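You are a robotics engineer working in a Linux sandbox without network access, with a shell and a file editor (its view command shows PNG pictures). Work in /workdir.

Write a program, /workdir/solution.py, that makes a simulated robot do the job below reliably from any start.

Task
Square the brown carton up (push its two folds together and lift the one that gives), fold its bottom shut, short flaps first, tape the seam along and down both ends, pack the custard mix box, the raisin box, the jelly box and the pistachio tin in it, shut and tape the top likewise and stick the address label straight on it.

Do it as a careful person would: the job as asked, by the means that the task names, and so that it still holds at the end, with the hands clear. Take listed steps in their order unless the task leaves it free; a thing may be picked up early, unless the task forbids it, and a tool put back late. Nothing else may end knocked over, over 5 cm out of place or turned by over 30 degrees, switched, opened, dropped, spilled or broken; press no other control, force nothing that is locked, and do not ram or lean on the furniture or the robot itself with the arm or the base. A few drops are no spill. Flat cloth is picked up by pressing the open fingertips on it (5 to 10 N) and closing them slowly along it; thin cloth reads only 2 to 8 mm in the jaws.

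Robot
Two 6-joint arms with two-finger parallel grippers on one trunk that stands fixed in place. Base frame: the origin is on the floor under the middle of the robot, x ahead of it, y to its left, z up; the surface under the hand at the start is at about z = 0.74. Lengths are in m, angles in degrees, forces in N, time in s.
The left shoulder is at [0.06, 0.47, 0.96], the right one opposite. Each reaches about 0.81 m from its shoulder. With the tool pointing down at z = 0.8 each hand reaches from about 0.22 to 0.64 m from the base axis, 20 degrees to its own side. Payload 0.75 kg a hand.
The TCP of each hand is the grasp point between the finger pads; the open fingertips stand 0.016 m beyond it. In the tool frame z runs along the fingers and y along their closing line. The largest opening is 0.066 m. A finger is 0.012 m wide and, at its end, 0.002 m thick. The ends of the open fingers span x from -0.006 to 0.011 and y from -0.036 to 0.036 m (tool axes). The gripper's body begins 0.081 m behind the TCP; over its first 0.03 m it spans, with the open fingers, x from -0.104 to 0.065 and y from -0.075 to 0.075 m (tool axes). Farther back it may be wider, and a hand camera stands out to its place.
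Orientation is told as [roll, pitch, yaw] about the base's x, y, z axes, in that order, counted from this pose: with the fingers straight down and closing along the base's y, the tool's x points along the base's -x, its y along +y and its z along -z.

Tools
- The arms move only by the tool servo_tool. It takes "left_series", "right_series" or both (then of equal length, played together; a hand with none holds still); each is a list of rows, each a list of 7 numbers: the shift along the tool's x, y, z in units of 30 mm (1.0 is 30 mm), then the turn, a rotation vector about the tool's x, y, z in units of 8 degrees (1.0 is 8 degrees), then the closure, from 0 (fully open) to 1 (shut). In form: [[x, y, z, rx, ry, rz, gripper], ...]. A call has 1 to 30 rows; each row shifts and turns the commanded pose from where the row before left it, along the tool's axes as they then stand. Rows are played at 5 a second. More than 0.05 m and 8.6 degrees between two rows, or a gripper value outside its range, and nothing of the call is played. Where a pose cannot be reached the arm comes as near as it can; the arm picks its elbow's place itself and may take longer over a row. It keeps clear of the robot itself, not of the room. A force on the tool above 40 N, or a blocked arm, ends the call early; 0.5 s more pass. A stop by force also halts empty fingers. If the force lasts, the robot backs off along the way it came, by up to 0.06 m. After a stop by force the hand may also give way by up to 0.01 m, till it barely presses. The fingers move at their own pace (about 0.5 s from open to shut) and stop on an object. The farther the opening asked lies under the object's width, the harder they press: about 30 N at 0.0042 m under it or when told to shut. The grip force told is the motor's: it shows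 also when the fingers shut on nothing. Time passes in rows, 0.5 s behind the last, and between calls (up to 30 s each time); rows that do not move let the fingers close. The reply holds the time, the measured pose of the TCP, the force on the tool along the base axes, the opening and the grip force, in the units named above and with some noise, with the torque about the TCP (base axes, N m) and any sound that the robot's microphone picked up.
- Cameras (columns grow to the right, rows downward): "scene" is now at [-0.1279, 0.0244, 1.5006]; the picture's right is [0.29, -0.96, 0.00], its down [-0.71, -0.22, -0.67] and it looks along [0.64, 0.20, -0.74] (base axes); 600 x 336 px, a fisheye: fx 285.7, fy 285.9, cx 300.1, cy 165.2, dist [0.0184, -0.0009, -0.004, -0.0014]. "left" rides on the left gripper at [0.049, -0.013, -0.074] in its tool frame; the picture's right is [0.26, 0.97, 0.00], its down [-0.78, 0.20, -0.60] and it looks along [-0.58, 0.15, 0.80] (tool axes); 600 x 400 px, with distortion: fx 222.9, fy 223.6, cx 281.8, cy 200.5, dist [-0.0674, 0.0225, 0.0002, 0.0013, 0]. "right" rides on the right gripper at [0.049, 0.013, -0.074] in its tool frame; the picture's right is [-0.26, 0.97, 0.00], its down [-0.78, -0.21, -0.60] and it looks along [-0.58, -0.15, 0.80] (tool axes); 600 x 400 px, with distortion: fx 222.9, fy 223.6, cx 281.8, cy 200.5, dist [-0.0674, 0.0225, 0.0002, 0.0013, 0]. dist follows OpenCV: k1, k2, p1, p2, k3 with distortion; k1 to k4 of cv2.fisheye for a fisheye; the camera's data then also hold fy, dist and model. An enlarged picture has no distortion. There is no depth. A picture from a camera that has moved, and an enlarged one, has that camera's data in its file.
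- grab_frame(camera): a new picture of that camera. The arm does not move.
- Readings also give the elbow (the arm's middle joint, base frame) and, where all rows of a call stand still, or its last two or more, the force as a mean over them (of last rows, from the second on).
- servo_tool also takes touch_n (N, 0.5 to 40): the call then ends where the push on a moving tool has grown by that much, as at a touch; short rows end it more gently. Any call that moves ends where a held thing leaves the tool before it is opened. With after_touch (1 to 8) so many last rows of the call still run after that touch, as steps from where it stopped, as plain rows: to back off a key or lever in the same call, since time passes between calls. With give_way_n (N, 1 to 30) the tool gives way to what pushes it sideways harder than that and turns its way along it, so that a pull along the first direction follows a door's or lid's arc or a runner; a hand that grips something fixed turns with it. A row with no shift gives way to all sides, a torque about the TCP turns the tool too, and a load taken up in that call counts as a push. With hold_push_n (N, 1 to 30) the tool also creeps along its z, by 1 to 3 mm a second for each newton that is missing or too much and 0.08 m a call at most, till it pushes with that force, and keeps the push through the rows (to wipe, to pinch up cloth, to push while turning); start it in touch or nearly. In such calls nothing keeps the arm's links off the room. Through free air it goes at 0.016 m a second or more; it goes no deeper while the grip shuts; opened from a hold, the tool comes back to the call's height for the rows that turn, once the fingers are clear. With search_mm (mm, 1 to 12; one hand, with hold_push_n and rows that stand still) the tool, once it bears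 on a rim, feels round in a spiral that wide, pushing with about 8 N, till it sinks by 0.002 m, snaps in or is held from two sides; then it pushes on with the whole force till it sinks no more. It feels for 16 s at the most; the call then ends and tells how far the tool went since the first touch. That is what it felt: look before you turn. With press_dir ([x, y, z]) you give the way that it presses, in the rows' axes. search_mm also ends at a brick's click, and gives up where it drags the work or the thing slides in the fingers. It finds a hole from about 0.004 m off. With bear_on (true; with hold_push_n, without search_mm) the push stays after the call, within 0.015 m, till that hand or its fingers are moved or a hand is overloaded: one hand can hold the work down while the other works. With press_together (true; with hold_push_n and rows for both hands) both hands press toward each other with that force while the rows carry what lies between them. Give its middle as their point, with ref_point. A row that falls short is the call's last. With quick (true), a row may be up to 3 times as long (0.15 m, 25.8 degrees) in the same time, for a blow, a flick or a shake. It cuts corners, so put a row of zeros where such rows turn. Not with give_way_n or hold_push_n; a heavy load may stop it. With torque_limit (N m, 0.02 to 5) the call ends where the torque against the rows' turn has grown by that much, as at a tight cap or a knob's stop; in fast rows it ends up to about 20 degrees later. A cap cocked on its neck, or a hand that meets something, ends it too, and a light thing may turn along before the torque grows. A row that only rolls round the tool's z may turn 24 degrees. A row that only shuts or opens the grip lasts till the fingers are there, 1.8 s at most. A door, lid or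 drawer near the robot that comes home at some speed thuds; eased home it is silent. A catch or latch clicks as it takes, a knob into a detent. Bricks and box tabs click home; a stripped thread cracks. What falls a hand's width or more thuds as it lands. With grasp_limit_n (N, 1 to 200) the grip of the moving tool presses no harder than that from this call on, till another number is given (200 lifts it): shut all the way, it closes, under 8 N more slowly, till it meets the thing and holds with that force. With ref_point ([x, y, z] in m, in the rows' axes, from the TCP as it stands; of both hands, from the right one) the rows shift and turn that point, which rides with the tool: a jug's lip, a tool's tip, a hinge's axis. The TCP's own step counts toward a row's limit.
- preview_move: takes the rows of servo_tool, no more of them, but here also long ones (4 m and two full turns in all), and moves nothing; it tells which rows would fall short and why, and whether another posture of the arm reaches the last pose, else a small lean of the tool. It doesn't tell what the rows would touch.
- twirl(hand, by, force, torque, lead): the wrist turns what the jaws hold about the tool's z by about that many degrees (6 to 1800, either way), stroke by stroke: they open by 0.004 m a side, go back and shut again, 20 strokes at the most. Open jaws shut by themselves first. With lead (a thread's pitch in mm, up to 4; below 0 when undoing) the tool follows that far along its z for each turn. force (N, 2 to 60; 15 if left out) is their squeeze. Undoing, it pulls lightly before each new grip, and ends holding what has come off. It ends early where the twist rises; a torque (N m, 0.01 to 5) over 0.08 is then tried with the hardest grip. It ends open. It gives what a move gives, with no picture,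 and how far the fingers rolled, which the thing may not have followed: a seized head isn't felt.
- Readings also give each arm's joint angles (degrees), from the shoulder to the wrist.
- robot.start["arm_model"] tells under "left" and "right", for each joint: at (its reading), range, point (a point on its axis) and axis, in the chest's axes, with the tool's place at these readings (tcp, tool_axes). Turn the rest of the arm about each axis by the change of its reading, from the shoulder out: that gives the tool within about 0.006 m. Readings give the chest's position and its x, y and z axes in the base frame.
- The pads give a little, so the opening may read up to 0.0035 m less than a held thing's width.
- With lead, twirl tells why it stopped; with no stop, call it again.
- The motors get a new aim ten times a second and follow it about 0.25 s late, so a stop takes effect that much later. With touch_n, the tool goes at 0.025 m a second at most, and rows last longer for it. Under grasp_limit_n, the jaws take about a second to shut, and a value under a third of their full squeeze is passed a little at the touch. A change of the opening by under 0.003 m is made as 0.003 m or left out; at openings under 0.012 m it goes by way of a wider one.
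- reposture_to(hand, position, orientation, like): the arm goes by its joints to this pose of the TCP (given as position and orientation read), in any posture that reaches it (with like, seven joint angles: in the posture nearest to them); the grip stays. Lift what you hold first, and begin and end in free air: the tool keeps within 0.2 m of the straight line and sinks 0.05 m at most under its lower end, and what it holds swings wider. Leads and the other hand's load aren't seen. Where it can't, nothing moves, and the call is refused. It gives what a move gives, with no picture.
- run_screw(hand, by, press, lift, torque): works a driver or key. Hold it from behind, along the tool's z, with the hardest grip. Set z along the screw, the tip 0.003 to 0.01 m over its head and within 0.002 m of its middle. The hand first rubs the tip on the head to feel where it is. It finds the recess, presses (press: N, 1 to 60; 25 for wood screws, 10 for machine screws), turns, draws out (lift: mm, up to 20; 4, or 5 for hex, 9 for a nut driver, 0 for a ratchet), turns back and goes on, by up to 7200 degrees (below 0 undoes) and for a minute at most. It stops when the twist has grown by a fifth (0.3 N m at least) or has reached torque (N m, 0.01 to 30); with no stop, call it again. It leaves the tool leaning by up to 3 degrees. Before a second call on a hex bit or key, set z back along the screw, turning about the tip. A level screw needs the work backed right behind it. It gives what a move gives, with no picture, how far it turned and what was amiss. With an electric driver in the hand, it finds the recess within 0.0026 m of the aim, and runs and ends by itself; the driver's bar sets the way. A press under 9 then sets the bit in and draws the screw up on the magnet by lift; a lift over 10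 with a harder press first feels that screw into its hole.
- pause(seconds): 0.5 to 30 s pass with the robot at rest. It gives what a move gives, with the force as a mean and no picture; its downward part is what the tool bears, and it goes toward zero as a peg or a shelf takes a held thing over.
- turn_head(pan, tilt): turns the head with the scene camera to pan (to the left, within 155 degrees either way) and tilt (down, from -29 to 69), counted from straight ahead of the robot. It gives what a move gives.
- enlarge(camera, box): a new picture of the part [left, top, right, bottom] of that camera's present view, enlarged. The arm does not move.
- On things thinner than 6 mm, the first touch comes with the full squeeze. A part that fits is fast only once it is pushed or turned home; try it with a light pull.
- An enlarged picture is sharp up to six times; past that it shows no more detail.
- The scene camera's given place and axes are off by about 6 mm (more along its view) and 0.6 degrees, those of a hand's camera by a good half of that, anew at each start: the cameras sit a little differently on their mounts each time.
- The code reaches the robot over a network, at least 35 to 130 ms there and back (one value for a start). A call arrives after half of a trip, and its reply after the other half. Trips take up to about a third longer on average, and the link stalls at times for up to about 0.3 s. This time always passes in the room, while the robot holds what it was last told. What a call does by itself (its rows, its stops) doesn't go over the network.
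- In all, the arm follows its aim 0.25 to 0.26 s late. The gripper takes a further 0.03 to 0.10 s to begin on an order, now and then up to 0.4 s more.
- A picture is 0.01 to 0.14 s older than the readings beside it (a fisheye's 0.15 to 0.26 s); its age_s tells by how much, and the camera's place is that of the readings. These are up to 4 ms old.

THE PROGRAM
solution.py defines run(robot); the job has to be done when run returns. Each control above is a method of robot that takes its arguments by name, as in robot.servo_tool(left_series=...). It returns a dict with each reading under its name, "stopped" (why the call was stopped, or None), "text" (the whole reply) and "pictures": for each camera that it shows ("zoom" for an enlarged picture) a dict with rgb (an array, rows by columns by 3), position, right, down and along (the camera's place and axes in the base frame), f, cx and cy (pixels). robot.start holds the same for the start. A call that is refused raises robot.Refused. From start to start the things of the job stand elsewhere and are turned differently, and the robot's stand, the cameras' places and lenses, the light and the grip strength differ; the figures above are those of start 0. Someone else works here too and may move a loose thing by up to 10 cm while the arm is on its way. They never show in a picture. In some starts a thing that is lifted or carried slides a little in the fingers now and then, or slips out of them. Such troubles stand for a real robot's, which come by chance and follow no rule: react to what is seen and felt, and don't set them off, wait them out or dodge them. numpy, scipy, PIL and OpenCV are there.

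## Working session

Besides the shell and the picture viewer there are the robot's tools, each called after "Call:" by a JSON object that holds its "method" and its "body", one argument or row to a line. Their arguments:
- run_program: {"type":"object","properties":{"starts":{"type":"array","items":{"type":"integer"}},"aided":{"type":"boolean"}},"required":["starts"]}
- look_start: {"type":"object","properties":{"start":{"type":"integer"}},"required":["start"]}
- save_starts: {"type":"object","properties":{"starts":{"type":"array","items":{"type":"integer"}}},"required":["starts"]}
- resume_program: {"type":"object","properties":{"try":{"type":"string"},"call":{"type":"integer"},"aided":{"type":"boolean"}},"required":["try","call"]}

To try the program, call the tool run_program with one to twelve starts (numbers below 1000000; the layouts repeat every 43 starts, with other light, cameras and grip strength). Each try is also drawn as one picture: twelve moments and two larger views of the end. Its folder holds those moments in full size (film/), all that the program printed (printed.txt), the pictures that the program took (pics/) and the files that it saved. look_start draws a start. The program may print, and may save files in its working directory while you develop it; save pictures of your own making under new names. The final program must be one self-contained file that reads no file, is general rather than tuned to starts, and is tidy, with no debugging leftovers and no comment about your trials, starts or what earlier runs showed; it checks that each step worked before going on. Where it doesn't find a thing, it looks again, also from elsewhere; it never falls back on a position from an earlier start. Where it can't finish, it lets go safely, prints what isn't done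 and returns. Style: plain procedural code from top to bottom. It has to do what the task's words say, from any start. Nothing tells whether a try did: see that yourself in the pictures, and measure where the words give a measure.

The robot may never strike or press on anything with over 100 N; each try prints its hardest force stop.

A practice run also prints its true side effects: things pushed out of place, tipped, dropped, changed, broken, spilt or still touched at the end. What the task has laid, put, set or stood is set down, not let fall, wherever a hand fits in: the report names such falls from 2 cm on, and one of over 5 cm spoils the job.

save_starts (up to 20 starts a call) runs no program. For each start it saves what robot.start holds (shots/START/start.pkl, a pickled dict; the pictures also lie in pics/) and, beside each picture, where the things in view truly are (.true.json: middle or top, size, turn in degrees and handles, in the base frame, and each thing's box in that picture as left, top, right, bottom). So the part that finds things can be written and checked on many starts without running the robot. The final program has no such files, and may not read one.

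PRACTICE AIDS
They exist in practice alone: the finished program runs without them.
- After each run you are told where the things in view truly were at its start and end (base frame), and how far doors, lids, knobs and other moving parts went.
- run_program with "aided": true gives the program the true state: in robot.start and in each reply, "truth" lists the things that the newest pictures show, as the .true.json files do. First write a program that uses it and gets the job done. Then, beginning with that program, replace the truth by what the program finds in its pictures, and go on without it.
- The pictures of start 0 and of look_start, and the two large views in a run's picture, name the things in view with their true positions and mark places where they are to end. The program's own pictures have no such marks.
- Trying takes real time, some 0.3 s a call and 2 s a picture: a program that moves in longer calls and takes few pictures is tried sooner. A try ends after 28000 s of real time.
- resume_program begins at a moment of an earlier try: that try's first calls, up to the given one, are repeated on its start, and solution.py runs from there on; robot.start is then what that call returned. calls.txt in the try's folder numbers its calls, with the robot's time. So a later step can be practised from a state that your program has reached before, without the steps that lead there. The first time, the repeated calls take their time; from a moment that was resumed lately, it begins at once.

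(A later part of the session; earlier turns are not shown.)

```bash
cd /workdir && ls && wc -l s/*.py && cat s/10_base.py
```

```text
b.py
cal.py
col.py
dbg.py
dl.py
dry.py
l.sh
lay.py
layouts.pkl
ll.sh
m.sh
montage.py
old
ortho.py
pics
rd.py
rp.py
runs
s
shots
sm.sh
solution.py
start0
sweep.py
t.py
t_cal.py
t_cal2.py
t_cal3.py
t_cal4.py
t_dim.py
t_s.py
tail.py
v
vz.py
x
  393 s/10_base.py
  246 s/20_vision.py
  132 s/25_survey.py
  357 s/30_carton.py
  184 s/40_tape.py
   82 s/50_pack.py
   96 s/60_label.py
   79 s/70_job.py
 1569 total
import cv2
import numpy as np
from scipy import ndimage, optimize
from scipy.spatial.transform import Rotation

X, Y, Z = np.eye(3)
HANDS = ('left', 'right')
SIDE = {'left': 1, 'right': -1}
TABLE = 0.74

state = {}
arms = {}


# ---------------------------------------------------------------- geometry

def vec(*values):
    return np.array(values, float)


def unit(v):
    return v / np.linalg.norm(v)


def sin(degrees):
    return np.sin(np.radians(degrees))


def cos(degrees):
    return np.cos(np.radians(degrees))


def rot(axis, degrees):
    return Rotation.from_rotvec(unit(axis) * np.radians(degrees)).as_matrix()


def rotvec(matrix):
    return np.degrees(Rotation.from_matrix(matrix).as_rotvec())


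def heading(v):
    return np.degrees(np.arctan2(v[1], v[0]))


def wrap(degrees, period=360):
    return (degrees + period / 2) % period - period / 2


def tool_axes(z, x):
    """Tool axes with the fingers along z and the camera's side towards x."""
    z = unit(z)
    x = unit(x - z * (z @ x))
    return np.column_stack([x, np.cross(z, x), z])


# ---------------------------------------------------------------- arm model
# A pose is (place of the fingertips, tool axes).

DOWN = np.diag([-1.0, 1.0, -1.0])
UPPER_ARM, FOREARM, HAND, TIP = 0.3059, 0.3, 0.2157, 0.016
JOINT_LOW = vec(-172, -102, 5, -172, -103, -172)
JOINT_HIGH = vec(172, 68, 175, 172, 124, 172)
JOINT_LAG = vec(0.1, 0.66, 0.37, 0.2, 0.22, 0.15)
JOINT_STIFFNESS = vec(68, 240, 220, 55, 70, 10)
OUTLINE = np.array([(x, side * y, z) for side in (-1, 1) for x, y, z in (
    (0, 0.036, 0), (0.066, 0.025, -0.086), (0.066, 0.025, -0.116), (0, 0.08, -0.097), (0, 0.08, -0.141),
    (-0.106, 0.025, -0.097), (-0.106, 0.025, -0.166), (0.03, 0.03, -0.25), (-0.03, 0.03, -0.25))])


def shoulder(hand):
    return vec(0.06, 0.47 * SIDE[hand], 0.96)


def joint_signs(hand):
    return vec(-SIDE[hand], 1, 1, -SIDE[hand], 1, -SIDE[hand])


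def chain(hand, joints):
    """Pose, joint axes and points on those axes at these joint angles."""
    q = joints * joint_signs(hand)
    waist = rot(Z, q[0])
    elbow = shoulder(hand) + waist @ rot(Y, q[1] + 11.31) @ Z * UPPER_ARM
    forearm = waist @ rot(Y, q[1] + q[2] - 90)
    wrist = elbow + forearm @ X * FOREARM
    bent = forearm @ rot(X, q[3]) @ rot(Y, q[4])
    axes = np.array([Z, waist @ Y, waist @ Y, forearm @ X, bent @ Y, bent @ X])
    points = np.array([shoulder(hand), shoulder(hand), elbow, wrist, wrist, wrist])
    pose = (wrist + bent @ X * HAND, bent @ rot(X, q[5]) @ rot(Y, -90) @ DOWN)
    return pose, axes * joint_signs(hand)[:, None], points


def flip(joints):
    """The same pose with the wrist bent the other way."""
    return joints * vec(1, 1, 1, 1, -1, 1) + vec(0, 0, 0, 180, 0, 180)


def solve(hand, pose, near=None):
    """Joint angles for a pose: nearest to `near`, else with the wrist bent down."""
    wrist = pose[0] - HAND * pose[1][:, 2] - shoulder(hand)
    out, far = np.hypot(wrist[0], wrist[1]), np.linalg.norm(wrist)
    if far > UPPER_ARM + FOREARM - 0.004:
        return None
    lean = np.arctan2(out, wrist[2]) - np.arccos(
        (UPPER_ARM ** 2 + far ** 2 - FOREARM ** 2) / (2 * UPPER_ARM * far))
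    pitch = np.degrees(np.arctan2(UPPER_ARM * np.cos(lean) - wrist[2], out - UPPER_ARM * np.sin(lean)))
    lift = np.degrees(lean) - 11.31
    rest = (rot(Z, heading(wrist)) @ rot(Y, pitch)).T @ pose[1] @ DOWN @ rot(Y, 90)
    roll, bend, twist = Rotation.from_matrix(rest).as_euler('XYX', degrees=True)
    q = vec(heading(wrist), lift, pitch + 90 - lift, roll, bend, twist) * joint_signs(hand)
    if near is None:
        return q
    return min((near + wrap(c - near) for c in (q, flip(q))), key=lambda c: np.abs(c - near).sum())


def allowed(joints):
    return joints is not None and (joints > JOINT_LOW).all() and (joints < JOINT_HIGH).all()


def in_reach(hand, point, axes):
    """The pose, with the hand leaning towards its shoulder as far as it takes to reach the point."""
    back = shoulder(hand) - point
    for lean in range(46):
        leant = rot(np.cross(back, axes[:, 2]), lean) @ axes
        if np.linalg.norm(back + leant[:, 2] * HAND) < 0.582:
            break
    return point, leant


# ---------------------------------------------------------------- moving

def note(reply):
    state.update(reply=reply, heard=state['heard'] + reply.get('heard', ''))
    return reply


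def told_joints(hand):
    return np.delete(state['reply'][hand + '_joint angles'], 2)


def told_pose(hand):
    axes = Rotation.from_euler('xyz', state['reply'][hand + '_orientation'], degrees=True).as_matrix() @ DOWN
    return vec(*state['reply'][hand + '_position']) + axes[:, 2] * TIP, axes


def corrected(hand, pose, joints, offset):
    """Where a pose that rides on the hand truly is, when the joints stand off their readings by `offset`."""
    (told, told_axes), (true, true_axes) = chain(hand, joints)[0], chain(hand, joints + offset)[0]
    turn = true_axes @ told_axes.T
    return true + turn @ (pose[0] - told), turn @ pose[1]


def read_joints(hand):
    return told_joints(hand) + arms[hand]['offset']


def read_pose(hand):
    return corrected(hand, told_pose(hand), told_joints(hand), arms[hand]['offset'])


def read_gap(hand):
    return state['reply'][hand + '_finger_gap']


def read_force(hand):
    return vec(*state['reply'][hand + '_force'])


def rest_at_reading(hand):
    arms[hand].update(aim=read_pose(hand), sent=told_pose(hand), joints=read_joints(hand), way=np.zeros(6))


def wake_up(robot):
    state.update(robot=robot, heard='', heap=(np.zeros(3), 0, 0),
                 mounts={camera: np.zeros(6) for camera in HANDS + ('scene',)})
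    note(robot.start)
    for hand in HANDS:
        arms[hand] = {'grip': 0.0, 'sag': vec(0, -0.3, 0.05, 0, -0.14, 0), 'push': np.zeros(3),
                      'point': np.zeros(3), 'load': np.zeros((1, 3)), 'offset': np.zeros(6), 'busy': False}
        rest_at_reading(hand)


def step_count(a, b, speed, turn):
    steps = max(np.linalg.norm(b[0] - a[0]) / speed, np.linalg.norm(rotvec(a[1].T @ b[1])) / turn)
    return max(1, int(np.ceil(steps - 1e-6)))


def between(a, b, share):
    turn = Rotation.from_rotvec(np.radians(rotvec(a[1].T @ b[1])) * share).as_matrix()
    return a[0] + (b[0] - a[0]) * share, a[1] @ turn


def row_between(a, b, grip):
    shift = (b[0] - b[1][:, 2] * TIP) - (a[0] - a[1][:, 2] * TIP)
    return [float(v) for v in (*(a[1].T @ shift / 0.03), *(rotvec(a[1].T @ b[1]) / 8), grip)]


def commands(hand, path, push):
    """Poses that lead the soft, sticking joints along the path while the tip pushes."""
    arm = arms[hand]
    joints, way, poses = arm['joints'], arm['way'].copy(), []
    mark = read_joints(hand) if not arm['push'].any() and not push.any() else joints
    for count, pose in enumerate(path, 1):
        joints = solve(hand, pose, joints)
        if not allowed(joints):
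            raise RuntimeError(f'the {hand} hand cannot reach {np.round(pose[0], 3)}')
        moving = np.abs(joints - mark) > 0.15
        way, mark = np.where(moving, np.sign(joints - mark), way), np.where(moving, joints, mark)
        _, axes, points = chain(hand, joints)
        force = arm['push'] + (push - arm['push']) * count / len(path)
        give = np.degrees(np.cross(axes, pose[0] + pose[1] @ arm['point'] - points) @ force / JOINT_STIFFNESS)
        poses.append(chain(hand, joints - arm['offset'] + way * JOINT_LAG + arm['sag'] + give)[0])
    return poses, joints, way


def play(paths, free=True, push=None, **options):
    """Plays one pose a row, and tells whether it got through untouched. In free air the lag is learned as sag."""
    push = {hand: (push or {}).get(hand, np.zeros(3)) for hand in paths}
    plans = {hand: commands(hand, paths[hand], push[hand]) for hand in paths}
    rows = {hand: [] for hand in paths}
    last = {hand: arms[hand]['sent'] for hand in paths}
    for index in range(len(next(iter(paths.values())))):
        steps = max(step_count(last[hand], plans[hand][0][index], 0.046, 8.4) for hand in paths)
        for hand in paths:
            poses = [between(last[hand], plans[hand][0][index], k / steps) for k in range(steps + 1)]
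            rows[hand] += [row_between(a, b, arms[hand]['grip']) for a, b in zip(poses, poses[1:])]
            last[hand] = poses[-1]
    for first in range(0, len(next(iter(rows.values()))), 30):
        series = {hand + '_series': rows[hand][first:first + 30] for hand in paths}
        reply = note(state['robot'].servo_tool(**series, **options))
        if reply['stopped']:
            for hand in paths:
                rest_at_reading(hand)
                arms[hand]['push'] = np.zeros(3)
            if 'touch_n' in options:
                return False
            raise RuntimeError(f"a move was {reply['stopped']}")
    for hand in paths:
        arm = arms[hand]
        arm.update(aim=paths[hand][-1], sent=last[hand], joints=plans[hand][1], way=plans[hand][2], push=push[hand])
        if (free is True or free == hand) and not push[hand].any():
            arm['sag'] = arm['sag'] + 0.8 * np.clip(arm['joints'] - read_joints(hand), -2.5, 2.5)
    return True


def as_lists(left, right):
    goals = {hand: goal for hand, goal in zip(HANDS, (left, right)) if goal is not None}
    goals = {hand: goal if isinstance(goal, list) else [goal] for hand, goal in goals.items()}
    longest = max(len(goal) for goal in goals.values())
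    return {hand: goal + goal[-1:] * (longest - len(goal)) for hand, goal in goals.items()}


def move(left=None, right=None, speed=0.03, turn=7, wait=1, **options):
    """Straight lines through the given poses; speed and turn are per row."""
    goals = as_lists(left, right)
    paths = {hand: [arms[hand]['aim']] for hand in goals}
    for stage in zip(*goals.values()):
        steps = max(step_count(paths[hand][-1], goal, speed, turn) for hand, goal in zip(goals, stage))
        for hand, goal in zip(goals, stage):
            start = paths[hand][-1]
            paths[hand] += [between(start, goal, k / steps) for k in range(1, steps + 1)]
    return play({hand: path[1:] + path[-1:] * wait for hand, path in paths.items()}, **options)


def clears(hand, joints):
    """Whether the hand and its load pass over the things on the table."""
    place, axes = chain(hand, joints)[0]
    points = place + np.vstack([OUTLINE, arms[hand]['load']]) @ axes.T
    middle, radius, top = state['heap']
    near = np.linalg.norm((points - middle)[:, :2], axis=1) < radius
    return (points[:, 2] > TABLE + np.where(near, max(top + 0.025, 0.11), 0.11)).all()


def swing(left=None, right=None, turn=7, wait=1, flipped=(), **options):
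    """Even joint motion to the given poses: up, over the things on the table and down."""
    goals = {hand: goal for hand, goal in zip(HANDS, (left, right)) if goal is not None}
    ends, paths = {}, {}
    for hand, goal in goals.items():
        end = solve(hand, goal)
        ends[hand] = wrap(flip(end)) if hand in flipped and end is not None else end
        if not allowed(ends[hand]):
            raise RuntimeError(f'the {hand} hand cannot reach {np.round(goal[0], 3)}')
    steps = max(max(step_count(arms[hand]['aim'], goal, 0.03, turn),
                    int(np.abs(ends[hand] - arms[hand]['joints']).max() / turn) + 1) for hand, goal in goals.items())
    lift = vec(0, -1.5, 0, 0, 0, 0)
    for hand in goals:
        line = np.linspace(arms[hand]['joints'], ends[hand], steps + 1)
        need = np.array([next((k for k in range(30) if clears(hand, q + lift * k) or not allowed(q + lift * (k + 1))), 30)
                         for q in line])
        need = (need[None] - np.abs(np.arange(steps + 1)[None] - np.arange(steps + 1)[:, None])).max(1)
        route = [line[0] + lift * k for k in range(2, need[0], 2)] + list(line + need[:, None] * lift)
        paths[hand] = [chain(hand, q)[0] for q in route + [line[-1] + lift * k for k in range(need[-1] - 1, -1, -2)]]
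        paths[hand].append(goals[hand])
    longest = max(len(path) for path in paths.values()) + wait - 1
    play({hand: path + path[-1:] * (longest - len(path)) for hand, path in paths.items()}, **options)
    for hand in goals:
        if np.abs(read_joints(hand) - ends[hand]).max() > 45:
            reposture(hand, ends[hand])


def reposture(hand, joints):
    told = joints - arms[hand]['offset']
    place, axes = chain(hand, told)[0]
    note(state['robot'].reposture_to(
        hand=hand, position=(place - axes[:, 2] * TIP).tolist(), like=np.insert(told, 2, 0).tolist(),
        orientation=Rotation.from_matrix(axes @ DOWN).as_euler('xyz', degrees=True).tolist()))
    arms[hand].update(aim=chain(hand, joints)[0], sent=(place, axes), joints=joints, way=np.zeros(6))


def shifted(hand, shift):
    return arms[hand]['aim'][0] + shift, arms[hand]['aim'][1]


def settle(*hands):
    """Takes out what is left of the lag, in free air."""
    for _ in range(2):
        late = [h for h in hands if np.linalg.norm(read_pose(h)[0] - arms[h]['aim'][0]) > 0.002]
        if late:
            move(**{hand: arms[hand]['aim'] for hand in late})


def jaws(left=None, right=None, **options):
    """Sets the closure, 0 open to 1 shut, and leaves the arms as they are."""
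    series = {}
    for hand, closure in zip(HANDS, (left, right)):
        if closure is not None:
            arms[hand]['grip'] = float(closure)
            series[hand + '_series'] = [[0.0] * 6 + [float(closure)]]
    if note(state['robot'].servo_tool(**series, **options))['stopped']:
        for name in series:
            rest_at_reading(name.split('_')[0])


def pause(seconds):
    note(state['robot'].pause(seconds=seconds))


# ---------------------------------------------------------------- cameras

def turn_head(pan, tilt):
    note(state['robot'].turn_head(pan=float(pan), tilt=float(tilt)))


def placed(picture, mount, offset=None):
    """The picture with its camera where it truly is; a mount is a shift and a turn in the camera's own axes."""
    pose = picture['told']
    if picture['camera'] in HANDS:
        pose = corrected(picture['camera'], pose, picture['joints'], offset)
    frame = pose[1] @ picture['frame']
    axes = frame @ Rotation.from_rotvec(np.radians(mount[3:])).as_matrix() @ frame.T @ pose[1]
    return dict(picture, position=pose[0] + frame @ mount[:3], right=axes[:, 0], down=axes[:, 1], along=axes[:, 2])


def received(picture, camera, whole=None):
    axes = np.column_stack([picture['right'], picture['down'], picture['along']])
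    axes = Rotation.from_matrix(axes).as_matrix()
    picture = dict(picture, camera=camera, told=(vec(*picture['position']), axes),
                   frame=np.eye(3) if whole is None else axes.T @ whole['told'][1],
                   joints=told_joints(camera) if camera in HANDS else None)
    picture = placed(picture, state['mounts'][camera], arms[camera]['offset'] if camera in HANDS else None)
    return develop(picture, None if whole is None else whole['white'])


def grab(camera):
    return received(state['robot'].grab_frame(camera=camera)['pictures'][camera], camera)


def project(picture, points):
    offset = np.asarray(points) - picture['position']
    x, y, z = offset @ picture['right'], offset @ picture['down'], offset @ picture['along']
    k = picture.get('dist')
    if picture.get('model') == 'fisheye':
        radius = np.hypot(x, y) + 1e-12
        angle = np.arctan2(radius, z)
        scale = angle * np.polyval([k[3], k[2], k[1], k[0], 1], angle ** 2) / radius
        a, b = x * scale, y * scale
    else:
        a, b = x / np.maximum(z, 1e-3), y / np.maximum(z, 1e-3)
        if picture.get('model') == 'radial':
            r2 = np.minimum(a * a + b * b, 6)
            scale = np.polyval([k[4], k[1], k[0], 1], r2)
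            a, b = (a * scale + 2 * k[2] * a * b + k[3] * (r2 + 2 * a * a),
                    b * scale + k[2] * (r2 + 2 * b * b) + 2 * k[3] * a * b)
    return np.stack([picture['cx'] + picture['f'] * a, picture['cy'] + picture.get('fy', picture['f']) * b], -1)


def enlarge(picture, point, radius):
    """A sharper picture of what lies within that radius of a point."""
    height, width = picture['rgb'].shape[:2]
    half = np.clip(radius * picture['f'] / np.linalg.norm(point - picture['position']), 20, height / 2 - 1)
    u, v = np.clip(project(picture, point), half, (width - half, height - half))
    box = [int(u - half), int(v - half), int(u + half), int(v + half)]
    zoom = state['robot'].enlarge(camera=picture['camera'], box=box)['pictures']['zoom']
    return received(zoom, picture['camera'], picture)
```

```bash
cd /workdir && cat s/20_vision.py s/25_survey.py
```

```text
# ---------------------------------------------------------------- seeing
# A shape is a list of (colour, corners) pairs, each a convex solid.

HUES = {'brown': (67, 13, 0.24), 'yellow': (82, 9, 0.6), 'red': (36, 12, 0.45), 'orange': (67, 12, 0.62),
        'green': (150, 32, 0.16), 'purple': (-31, 35, 0.14)}


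def in_view(picture, points):
    height, width = picture['rgb'].shape[:2]
    pixels = project(picture, points)
    offset = points - picture['position']
    ahead = offset @ picture['along'] > 0.25 * np.linalg.norm(offset, axis=-1)
    return pixels, ahead & (pixels > 0).all(-1) & (pixels < (width - 1, height - 1)).all(-1)


def sample(image, pixels):
    flat = pixels.reshape(-1, 2)
    return ndimage.map_coordinates(image, [flat[:, 1], flat[:, 0]], order=1, cval=np.nan).reshape(pixels.shape[:-1])


def table_colour(picture):
    grid = np.stack(np.meshgrid(np.arange(0.22, 0.62, 0.01), np.arange(-0.55, 0.45, 0.01), [TABLE]), -1).reshape(-1, 3)
    pixels, seen = in_view(picture, grid)
    if seen.sum() < 40:
        return vec(215, 182, 146)
    colours = picture['rgb'][pixels[seen, 1].astype(int), pixels[seen, 0].astype(int)].astype(float)
    return np.median(colours[colours.min(1) >= 0.8 * np.percentile(colours.min(1), 95)], 0)


def develop(picture, white=None):
    """Adds hue, saturation and brightness, all counted from the colour of the table."""
    picture = dict(picture, white=table_colour(picture) if white is None else white)
    light = cv2.GaussianBlur(picture['rgb'].astype(np.float32), (0, 0), 0.7) / picture['white'].astype(np.float32)
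    red, green, blue = np.moveaxis(np.log(light + 0.04), -1, 0)
    a, b = (red - green) / 2 ** 0.5, (red + green - 2 * blue) / 6 ** 0.5
    picture.update(hue=np.degrees(np.arctan2(b, a)), saturation=np.hypot(a, b), value=light.max(-1), pale=light.min(-1))
    return picture


def likeness(picture, colour):
    """How much each pixel looks like that colour, 0 to 1."""
    if colour == 'white':
        return np.clip(picture['pale'] / 0.3 - 1, 0, 1) * np.clip(2 - picture['saturation'] / 0.11, 0, 1)
    if colour not in picture:
        hue, spread, strength = HUES[colour]
        picture[colour] = (np.clip(2 - np.abs(wrap(picture['hue'] - hue)) / spread * 1.2, 0, 1)
                           * np.clip(picture['saturation'] / strength * 1.3 - 0.55, 0, 1)
                           * np.clip(picture['value'] / 0.06 - 1, 0, 1))
        if colour == 'brown':
            picture[colour] *= np.clip((0.75 - picture['saturation']) / 0.1, 0, 1)
    return picture[colour]


def block(middle, along, size):
    """Corners of an upright block with its top's middle at that point."""
    return np.array([middle + along * size[0] * a + np.cross(along, Z) * size[1] * b - Z * size[2] * c
                     for a in (-0.5, 0.5) for b in (-0.5, 0.5) for c in (0, 1)])


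def drum(middle, axis, radius, length):
    """Corners of a cylinder that reaches from that point against its axis."""
    spoke = unit(np.cross(axis, vec(0.6, 0.7, 0.4))) * radius
    ring = np.array([middle + spoke * cos(a) + np.cross(axis, spoke) * sin(a) for a in range(0, 360, 15)])
    return np.vstack([ring, ring - axis * length])


def contour(picture, shape, spacing):
    """Points along the shape's outline, as (solid, corner, next corner, share), with their outward normals."""
    hulls, found, normals = [], [], []
    for _, corners in shape:
        offset = corners - picture['position']
        flat = np.stack([offset @ picture['right'], offset @ picture['down']], -1)
        flat = (flat / np.maximum(offset @ picture['along'], 0.01)[:, None] * picture['f']).astype(np.float32)
        hulls.append((flat, cv2.convexHull(flat, returnPoints=False)[:, 0]))
    for number, (flat, order) in enumerate(hulls):
        corners = shape[number][1]
        for i, j in zip(order, np.roll(order, -1)):
            count = min(40, max(1, int(np.linalg.norm(flat[j] - flat[i]) / spacing)))
            shares = (np.arange(count) + 0.5) / count
            points = corners[i] + shares[:, None] * (corners[j] - corners[i])
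            pixels, seen = in_view(picture, points)
            way = project(picture, points + (corners[j] - corners[i]) * 0.01) - pixels
            normal = way[:, ::-1] * (1, -1) / (np.linalg.norm(way, axis=1, keepdims=True) + 1e-9)
            depths = (corners[[i, j]] - picture['position']) @ picture['along']
            for share, out, inside in zip(shares, normal, seen):
                k = share * depths[1] / (depths[0] + share * (depths[1] - depths[0]))
                spot = tuple(map(float, flat[i] + k * (flat[j] - flat[i]) + out * 2))
                if inside and not any(cv2.pointPolygonTest(other[hull], spot, False) > 0
                                      for n, (other, hull) in enumerate(hulls) if n != number):
                    found.append((number, i, j, share))
                    normals.append(out)
    return found, np.array(normals).reshape(-1, 2)


def contour_points(shape, found):
    first = np.cumsum([0] + [len(corners) for _, corners in shape])
    corners = np.vstack([corners for _, corners in shape])
    number, i, j = np.array(found)[:, :3].astype(int).T
    share = np.array(found)[:, 3:]
    return corners[first[number] + i] * (1 - share) + corners[first[number] + j] * share


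def match_edges(picture, shape, reach):
    """For each point of the outline, the nearby pixel where the shape's colour ends."""
    depth = np.linalg.norm(shape[0][1].mean(0) - picture['position'])
    found, normals = contour(picture, shape, max(2.5, 0.004 * picture['f'] / depth))
    if not found:
        return [], normals, normals, 0
    points = contour_points(shape, found)
    pixels = project(picture, points)
    scale = picture['f'] / np.linalg.norm(points - picture['position'], axis=1)
    reach = np.maximum(2.0, reach * scale)
    steps = np.arange(-np.ceil(reach.max()) - 4, np.ceil(reach.max()) + 4.1, 0.5)
    lines = pixels[:, None] + normals[:, None] * steps[:, None]
    profiles = np.zeros(lines.shape[:2])
    for number, (colour, _) in enumerate(shape):
        mine = np.array([entry[0] == number for entry in found])
        profiles[mine] = sample(likeness(picture, colour), lines[mine])
    fall = -ndimage.gaussian_filter1d(profiles, 2.4, order=1, mode='nearest') * 6
    score = np.nan_to_num(fall) * (np.abs(steps) <= reach[:, None]) * (1 - 0.3 * np.abs(steps) / reach[:, None])
    best = np.clip(score.argmax(1), 1, len(steps) - 8)
    rows = np.arange(len(found))
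    before, peak, after = (np.nan_to_num(fall[rows, best + k]) for k in (-1, 0, 1))
    offset = steps[best] + 0.25 * np.clip((after - before) / np.maximum(2 * peak - before - after, 1e-6), -1, 1)
    lit = sample(picture['value'], lines[rows, best + 7]) > 0.3
    hidden = ~(sample(picture['value'], pixels + normals * 3) > 0.3)
    if shape[0][0] == 'white':
        lit, hidden = True, ~(sample(picture['value'], pixels - normals * 3) > 0.3)
    good = (peak > 0.35) & lit
    return ([entry for entry, keep in zip(found, good) if keep], (normals / np.hypot(0.8, 0.0011 * scale)[:, None])[good],
            (pixels + normals * offset[:, None])[good], int((good | ~hidden).sum()))


def fit(scene, guess, spread, reaches=(0.02, 0.012, 0.006, 0.004)):
    """Moves the numbers of a scene, a function that gives (picture, shape) pairs, till the outlines fit.

    Gives the numbers, and the share and the count of the outline's visible points that lie on an edge.
    """
    guess, spread = np.array(guess, float), np.array(spread, float)
    numbers, close, visible = guess, 0, 1
    for reach in reaches:
        matches = [match_edges(picture, shape, reach) for picture, shape in scene(numbers)]

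        def misses(values):
            return np.concatenate([np.zeros(0)] + [
                ((project(picture, contour_points(shape, found)) - targets) * normals).sum(1)
                for (picture, shape), (found, normals, targets, _) in zip(scene(values), matches) if found])

        now = misses(numbers)
        slopes = np.column_stack([(misses(numbers + step * 0.01) - now) / 0.01 for step in np.diag(spread)])
        for _ in range(5):
            weights = 0.3 / (1 + (now / (reach * 200)) ** 2)
            step = np.linalg.solve(slopes.T @ (slopes * weights[:, None]) + np.eye(len(guess)),
                                   slopes.T @ (now * weights) + (numbers - guess) / spread)
            numbers = numbers - step * spread
            now = misses(numbers)
        close, visible = int((np.abs(now) < 1.5).sum()), max(1, sum(match[3] for match in matches))
    return numbers, close / visible, close


def search(picture, shape_at, middle, reach, headings):
    """The places within reach where the shape's colours fill its outline best, one for each heading, best first."""
    eye, found = picture['position'], []
    corners = np.vstack([corners for _, corners in shape_at(vec(*middle[:2], headings[0]))])
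    level, size = corners[:, 2].mean(), np.linalg.norm(corners[:, :2] - middle[:2], axis=1).max() * 1.7
    cell = max(size / 45, reach / 120)
    half, span = int(size / cell), int(reach / cell)
    marks = np.arange(-half - span, half + span + 1) * cell
    grid = np.stack(np.meshgrid(middle[0] + marks, middle[1] + marks, [level], indexing='ij'), -1)[:, :, 0]
    pixels, seen = in_view(picture, grid)
    within = (np.linalg.norm(grid[..., :2] - middle[:2], axis=-1) < reach) & (np.abs(grid[..., 0] - 0.42) < 0.23)
    plans = {}
    for angle in headings:
        masks, scores = {}, 0
        for colour, corners in shape_at(vec(*middle[:2], angle)):
            cast = eye[:2] + (corners - eye)[:, :2] * (level - eye[2]) / (corners[:, 2:] - eye[2])
            cells = np.round((cast - middle[:2])[:, ::-1] / cell + half).astype(np.int32)
            cv2.fillConvexPoly(masks.setdefault(colour, np.zeros((2 * half + 1,) * 2, np.float32)), cv2.convexHull(cells), 1)
        for colour, mask in masks.items():
            if colour not in plans:
                plans[colour] = (np.nan_to_num(sample(likeness(picture, colour), pixels)) * seen).astype(np.float32)
            ring = cv2.dilate(mask, np.ones((9, 9))) - np.max(list(masks.values()), 0)
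            ring = np.maximum(ring, 0)
            scores = scores + cv2.filter2D(plans[colour], -1, mask / mask.sum() - 0.7 * ring / ring.sum()) / len(masks)
        best = np.unravel_index(np.where(within, scores, -1).argmax(), scores.shape)
        found.append((scores[best], vec(*grid[best][:2], angle)))
    return sorted(found, key=lambda entry: -entry[0])


def spot(picture, shape_at, middle, reach, headings):
    """Where the shape roughly is in this picture, or None."""
    for _ in range(2):
        score, middle = search(picture, shape_at, middle, reach, headings)[0]
        reach = min(reach, 0.05)
    return middle if score > 0.15 else None


def close_up(picture, shape):
    corners = np.vstack([corners for _, corners in shape])
    middle = (corners.min(0) + corners.max(0)) / 2
    return enlarge(picture, middle, np.linalg.norm(corners - middle, axis=1).max() + 0.03)


def measure(pictures, shape_at, guess, spread, reaches=(0.014, 0.008, 0.005, 0.003)):
    return fit(lambda numbers: [(picture, shape_at(numbers)) for picture in pictures], guess, spread, reaches)


def sight(camera, shape_at, guess, spread, reach, headings):
    """The numbers of a shape, which begin with its place, from one new picture; None if it isn't seen well."""
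    picture = grab(camera)
    place = spot(picture, lambda place: shape_at(np.append(place, guess[3:])), guess, reach, headings)
    if place is None:
        return None
    guess = np.append(place, guess[3:])
    if camera == 'scene':
        picture = close_up(picture, shape_at(guess))
    numbers, share, count = measure([picture], shape_at, guess, spread)
    seen(picture, shape_at, numbers, share, count)
    return numbers if share > 0.4 and count > 10 else None


def find(what, shape_at, guess, spread=(0.01, 0.01, 5), reach=0.13, headings=None):
    """Looks with the head; if that fails, again with the arms aside, and then with a hand's camera."""
    headings = guess[2] + np.arange(-42, 43, 6) if headings is None else headings
    numbers = sight('scene', shape_at, guess, spread, reach, headings)
    if numbers is None:
        park(*[hand for hand in HANDS if not arms[hand]['busy']])
        numbers = sight('scene', shape_at, guess, spread, reach + 0.08, headings)
    for hand in HANDS[::1 if guess[1] > 0 else -1]:
        if numbers is None and not arms[hand]['busy']:
            point = vec(guess[0], guess[1], TABLE + 0.05)
            view = looking_at(hand, point, unit(shoulder(hand) - point + Z * 0.9), 0.4, point - shoulder(hand))
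            if allowed(solve(hand, view)):
                swing(**{hand: view}, wait=3)
                numbers = sight(hand, shape_at, guess, spread, reach, headings)
                park(hand)
    if numbers is None:
        raise RuntimeError(f'the {what} is not to be seen')
    return numbers


def looking_at(hand, point, back, distance, side):
    """The pose whose camera looks at a point from the direction `back`, with the camera's side towards `side`."""
    camera, view = vec(0.049, -0.013 * SIDE[hand], -0.074 - TIP), vec(-0.58, 0.15 * SIDE[hand], 0.8)
    axes = tool_axes(-back, side) @ tool_axes(view, X).T
    return point + unit(back) * distance - axes @ camera, axes
# ---------------------------------------------------------------- the things and the first survey
# A place on the table is (x, y, heading).

GOODS = {'custard mix box': ('yellow', (0.095, 0.052, 0.042)), 'pistachio tin': ('green', (0.055, 0.055, 0.043)),
         'jelly box': ('red', (0.078, 0.05, 0.028)), 'raisin box': ('purple', (0.072, 0.046, 0.03))}
BOARD = TABLE + 0.01
PARKED = {'left': (vec(0.33, 0.5, 1.0), DOWN), 'right': (vec(0.3, -0.64, 1.0), DOWN)}


def park(*hands):
    swing(**{hand: PARKED[hand] for hand in hands})


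def frame_at(place, height=TABLE):
    """Middle and lengthwise direction of a thing at that place."""
    return vec(place[0], place[1], height), vec(cos(place[2]), sin(place[2]), 0)


def goods_shape(name, place, foot):
    colour, size = GOODS[name]
    top, along = frame_at(place, foot + size[2])
    lit = size - vec(0.0008, 0.0008, 0.002)
    return [(colour, drum(top, Z, lit[0] / 2 - 0.001, lit[2] - 0.001) if 'tin' in name else block(top, along, lit))]


def flat_shape(place):
    """The place is the middle between the two folds, and its heading points to the left one."""
    middle, along = frame_at(place)
    panels = ((0.13, (0, 0.004), (0.179, 0.004)), (0.127, (0.03, 0.01), (0.179, 0.005)), (0.13, (-0.182, 0.011), (0.03, 0.012)))
    return [('brown', np.array([middle + along * u + np.cross(along, Z) * v + Z * z for u, z in ends for v in (-half, half)]))
            for half, *ends in panels]


def gun_shape(middle, axes):
    x, y, z = axes.T
    handle = np.array([middle + x * a + y * b + z * c
                       for a in (-0.1525, -0.0255) for b in (-0.0273, -0.0066) for c in (-0.014, 0.016)])
    return [('orange', drum(middle + x * 0.0364 + y * 0.0096 + z * 0.027, z, 0.0525, 0.0485)), ('red', handle)]


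def lying_gun(place):
    return gun_shape(vec(place[0], place[1], TABLE + 0.029), rot(Z, place[2]))


def survey_poses(hand, targets, count):
    """Poses that look at the targets from postures as unlike each other as may be."""
    options = []
    for target in targets:
        for bearing in range(0, 360, 45):
            for rise in (45, 72):
                for roll in range(20, 360, 60):
                    pose = looking_at(hand, target, rot(Z, bearing) @ (X * cos(rise) + Z * sin(rise)), 0.28, rot(Z, roll) @ X)
                    q = solve(hand, pose)
                    if (allowed(q) and 28 < q[4] < 112 and 40 < q[2] < 135 and np.abs(q[[3, 5]]).max() < 130
                            and 0.22 < pose[0][0] < 0.52 and clears(hand, q)):
                        options.append((q * (2, 2, 2, 1, 1, 0.6), pose))
    chosen = [min(options, key=lambda option: option[0][3] ** 2 + option[0][5] ** 2)]
    while len(chosen) < count:
        chosen.append(max(options, key=lambda option: min(np.linalg.norm(option[0] - q) for q, _ in chosen)))
    return [pose for _, pose in sorted(chosen, key=lambda option: option[0][5])]


def shape_of(name, place):
    if name in GOODS:
        return goods_shape(name, place, BOARD)
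    return flat_shape(place) if name == 'carton' else lying_gun(place)


def find_thing(name, near=None):
    """Place of a thing as it lies at the start, sought near its last place or over its part of the table."""
    region, reach, headings = {'carton': ((0.4, -0.15, 90), 0.3, range(0, 180, 6)),
                               'tape gun': ((0.45, -0.52, 0), 0.3, range(0, 360, 10))
                               }.get(name, ((0.38, 0.2, 0), 0.33, range(0, 180, 10)))
    guess, reach = (vec(*region), reach) if near is None else (near, 0.13)
    return find(name, lambda place: shape_of(name, place), guess, reach=reach, headings=headings)


def calibrate(pictures, places):
    """Finds how the joints and the cameras stand off their readings, and with that the places of the things."""
    def unpack(numbers):
        return (dict(zip(HANDS, numbers[:12].reshape(2, 6))), dict(zip(HANDS + ('scene',), numbers[12:30].reshape(3, 6))),
                dict(zip(places, numbers[30:].reshape(-1, 3))))

    def scene(numbers):
        offsets, mounts, spots = unpack(numbers)
        shape = [solid for name, place in spots.items() for solid in shape_of(name, place)]
        return [(placed(p, mounts[p['camera']], offsets.get(p['camera'])), shape) for p in pictures]

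    guess = np.concatenate([np.zeros(30)] + list(places.values()))
    spread = ([0.4, 0.4, 0.4, 1, 1.5, 3.5] * 2 + ([0.002] * 3 + [0.3] * 3) * 2 + [0.005] * 3 + [0.5] * 3
              + [0.01, 0.01, 5] * len(places))
    numbers, share, _ = fit(scene, guess, spread, (0.025, 0.02, 0.012, 0.008, 0.005, 0.004))
    return unpack(numbers), share


def survey():
    """Finds the things, and looks at them with both hands to learn where the hands truly are."""
    park(*HANDS)
    turn_head(-4, 52)
    places = {name: find_thing(name) for name in (*GOODS, 'carton', 'tape gun')}
    for _ in range(3):
        goods = vec(*np.mean([places[name][:2] for name in GOODS], 0), BOARD + 0.02)
        carton, gun = frame_at(places['carton'])[0], frame_at(places['tape gun'], TABLE + 0.03)[0]
        pictures = []
        for hand, targets in (('left', [goods, (goods + carton) / 2]), ('right', [carton, gun, (goods + carton) / 2])):
            for pose in survey_poses(hand, targets, 7):
                swing(**{hand: pose}, wait=3)
                pictures.append(grab(hand))
            park(hand)
        whole = grab('scene')
        pictures += [enlarge(whole, goods, 0.19), enlarge(whole, carton, 0.24), enlarge(whole, gun, 0.19)]
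        moved = [name for name in places if not lies_at(pictures[-3:], shape_of(name, places[name]))]
        places.update({name: find_thing(name, places[name]) for name in moved})
        if moved:
            continue
        (offsets, mounts, spots), share = calibrate(pictures, places)
        print('CAL', share, offsets, mounts)
        if share > 0.55:
            state.update(mounts=mounts, places=spots)
            for hand in HANDS:
                arms[hand].update(offset=offsets[hand], joints=arms[hand]['joints'] + offsets[hand])
                arms[hand]['aim'] = chain(hand, arms[hand]['joints'])[0]
            return
    raise RuntimeError('the pictures of the hands and the head do not agree')


def lies_at(pictures, shape):
    """Whether the pictures show the shape where it is thought to be."""
    shift, share, count = measure(pictures, lambda shift: [(colour, corners + vec(*shift, 0)) for colour, corners in shape],
                                  (0, 0), (0.005, 0.005), (0.006, 0.004))
    print('  lies', np.round(shift * 1000, 1), round(share, 2), count)
    return share > 0.35 and count > 10 and np.linalg.norm(shift) < 0.004
```

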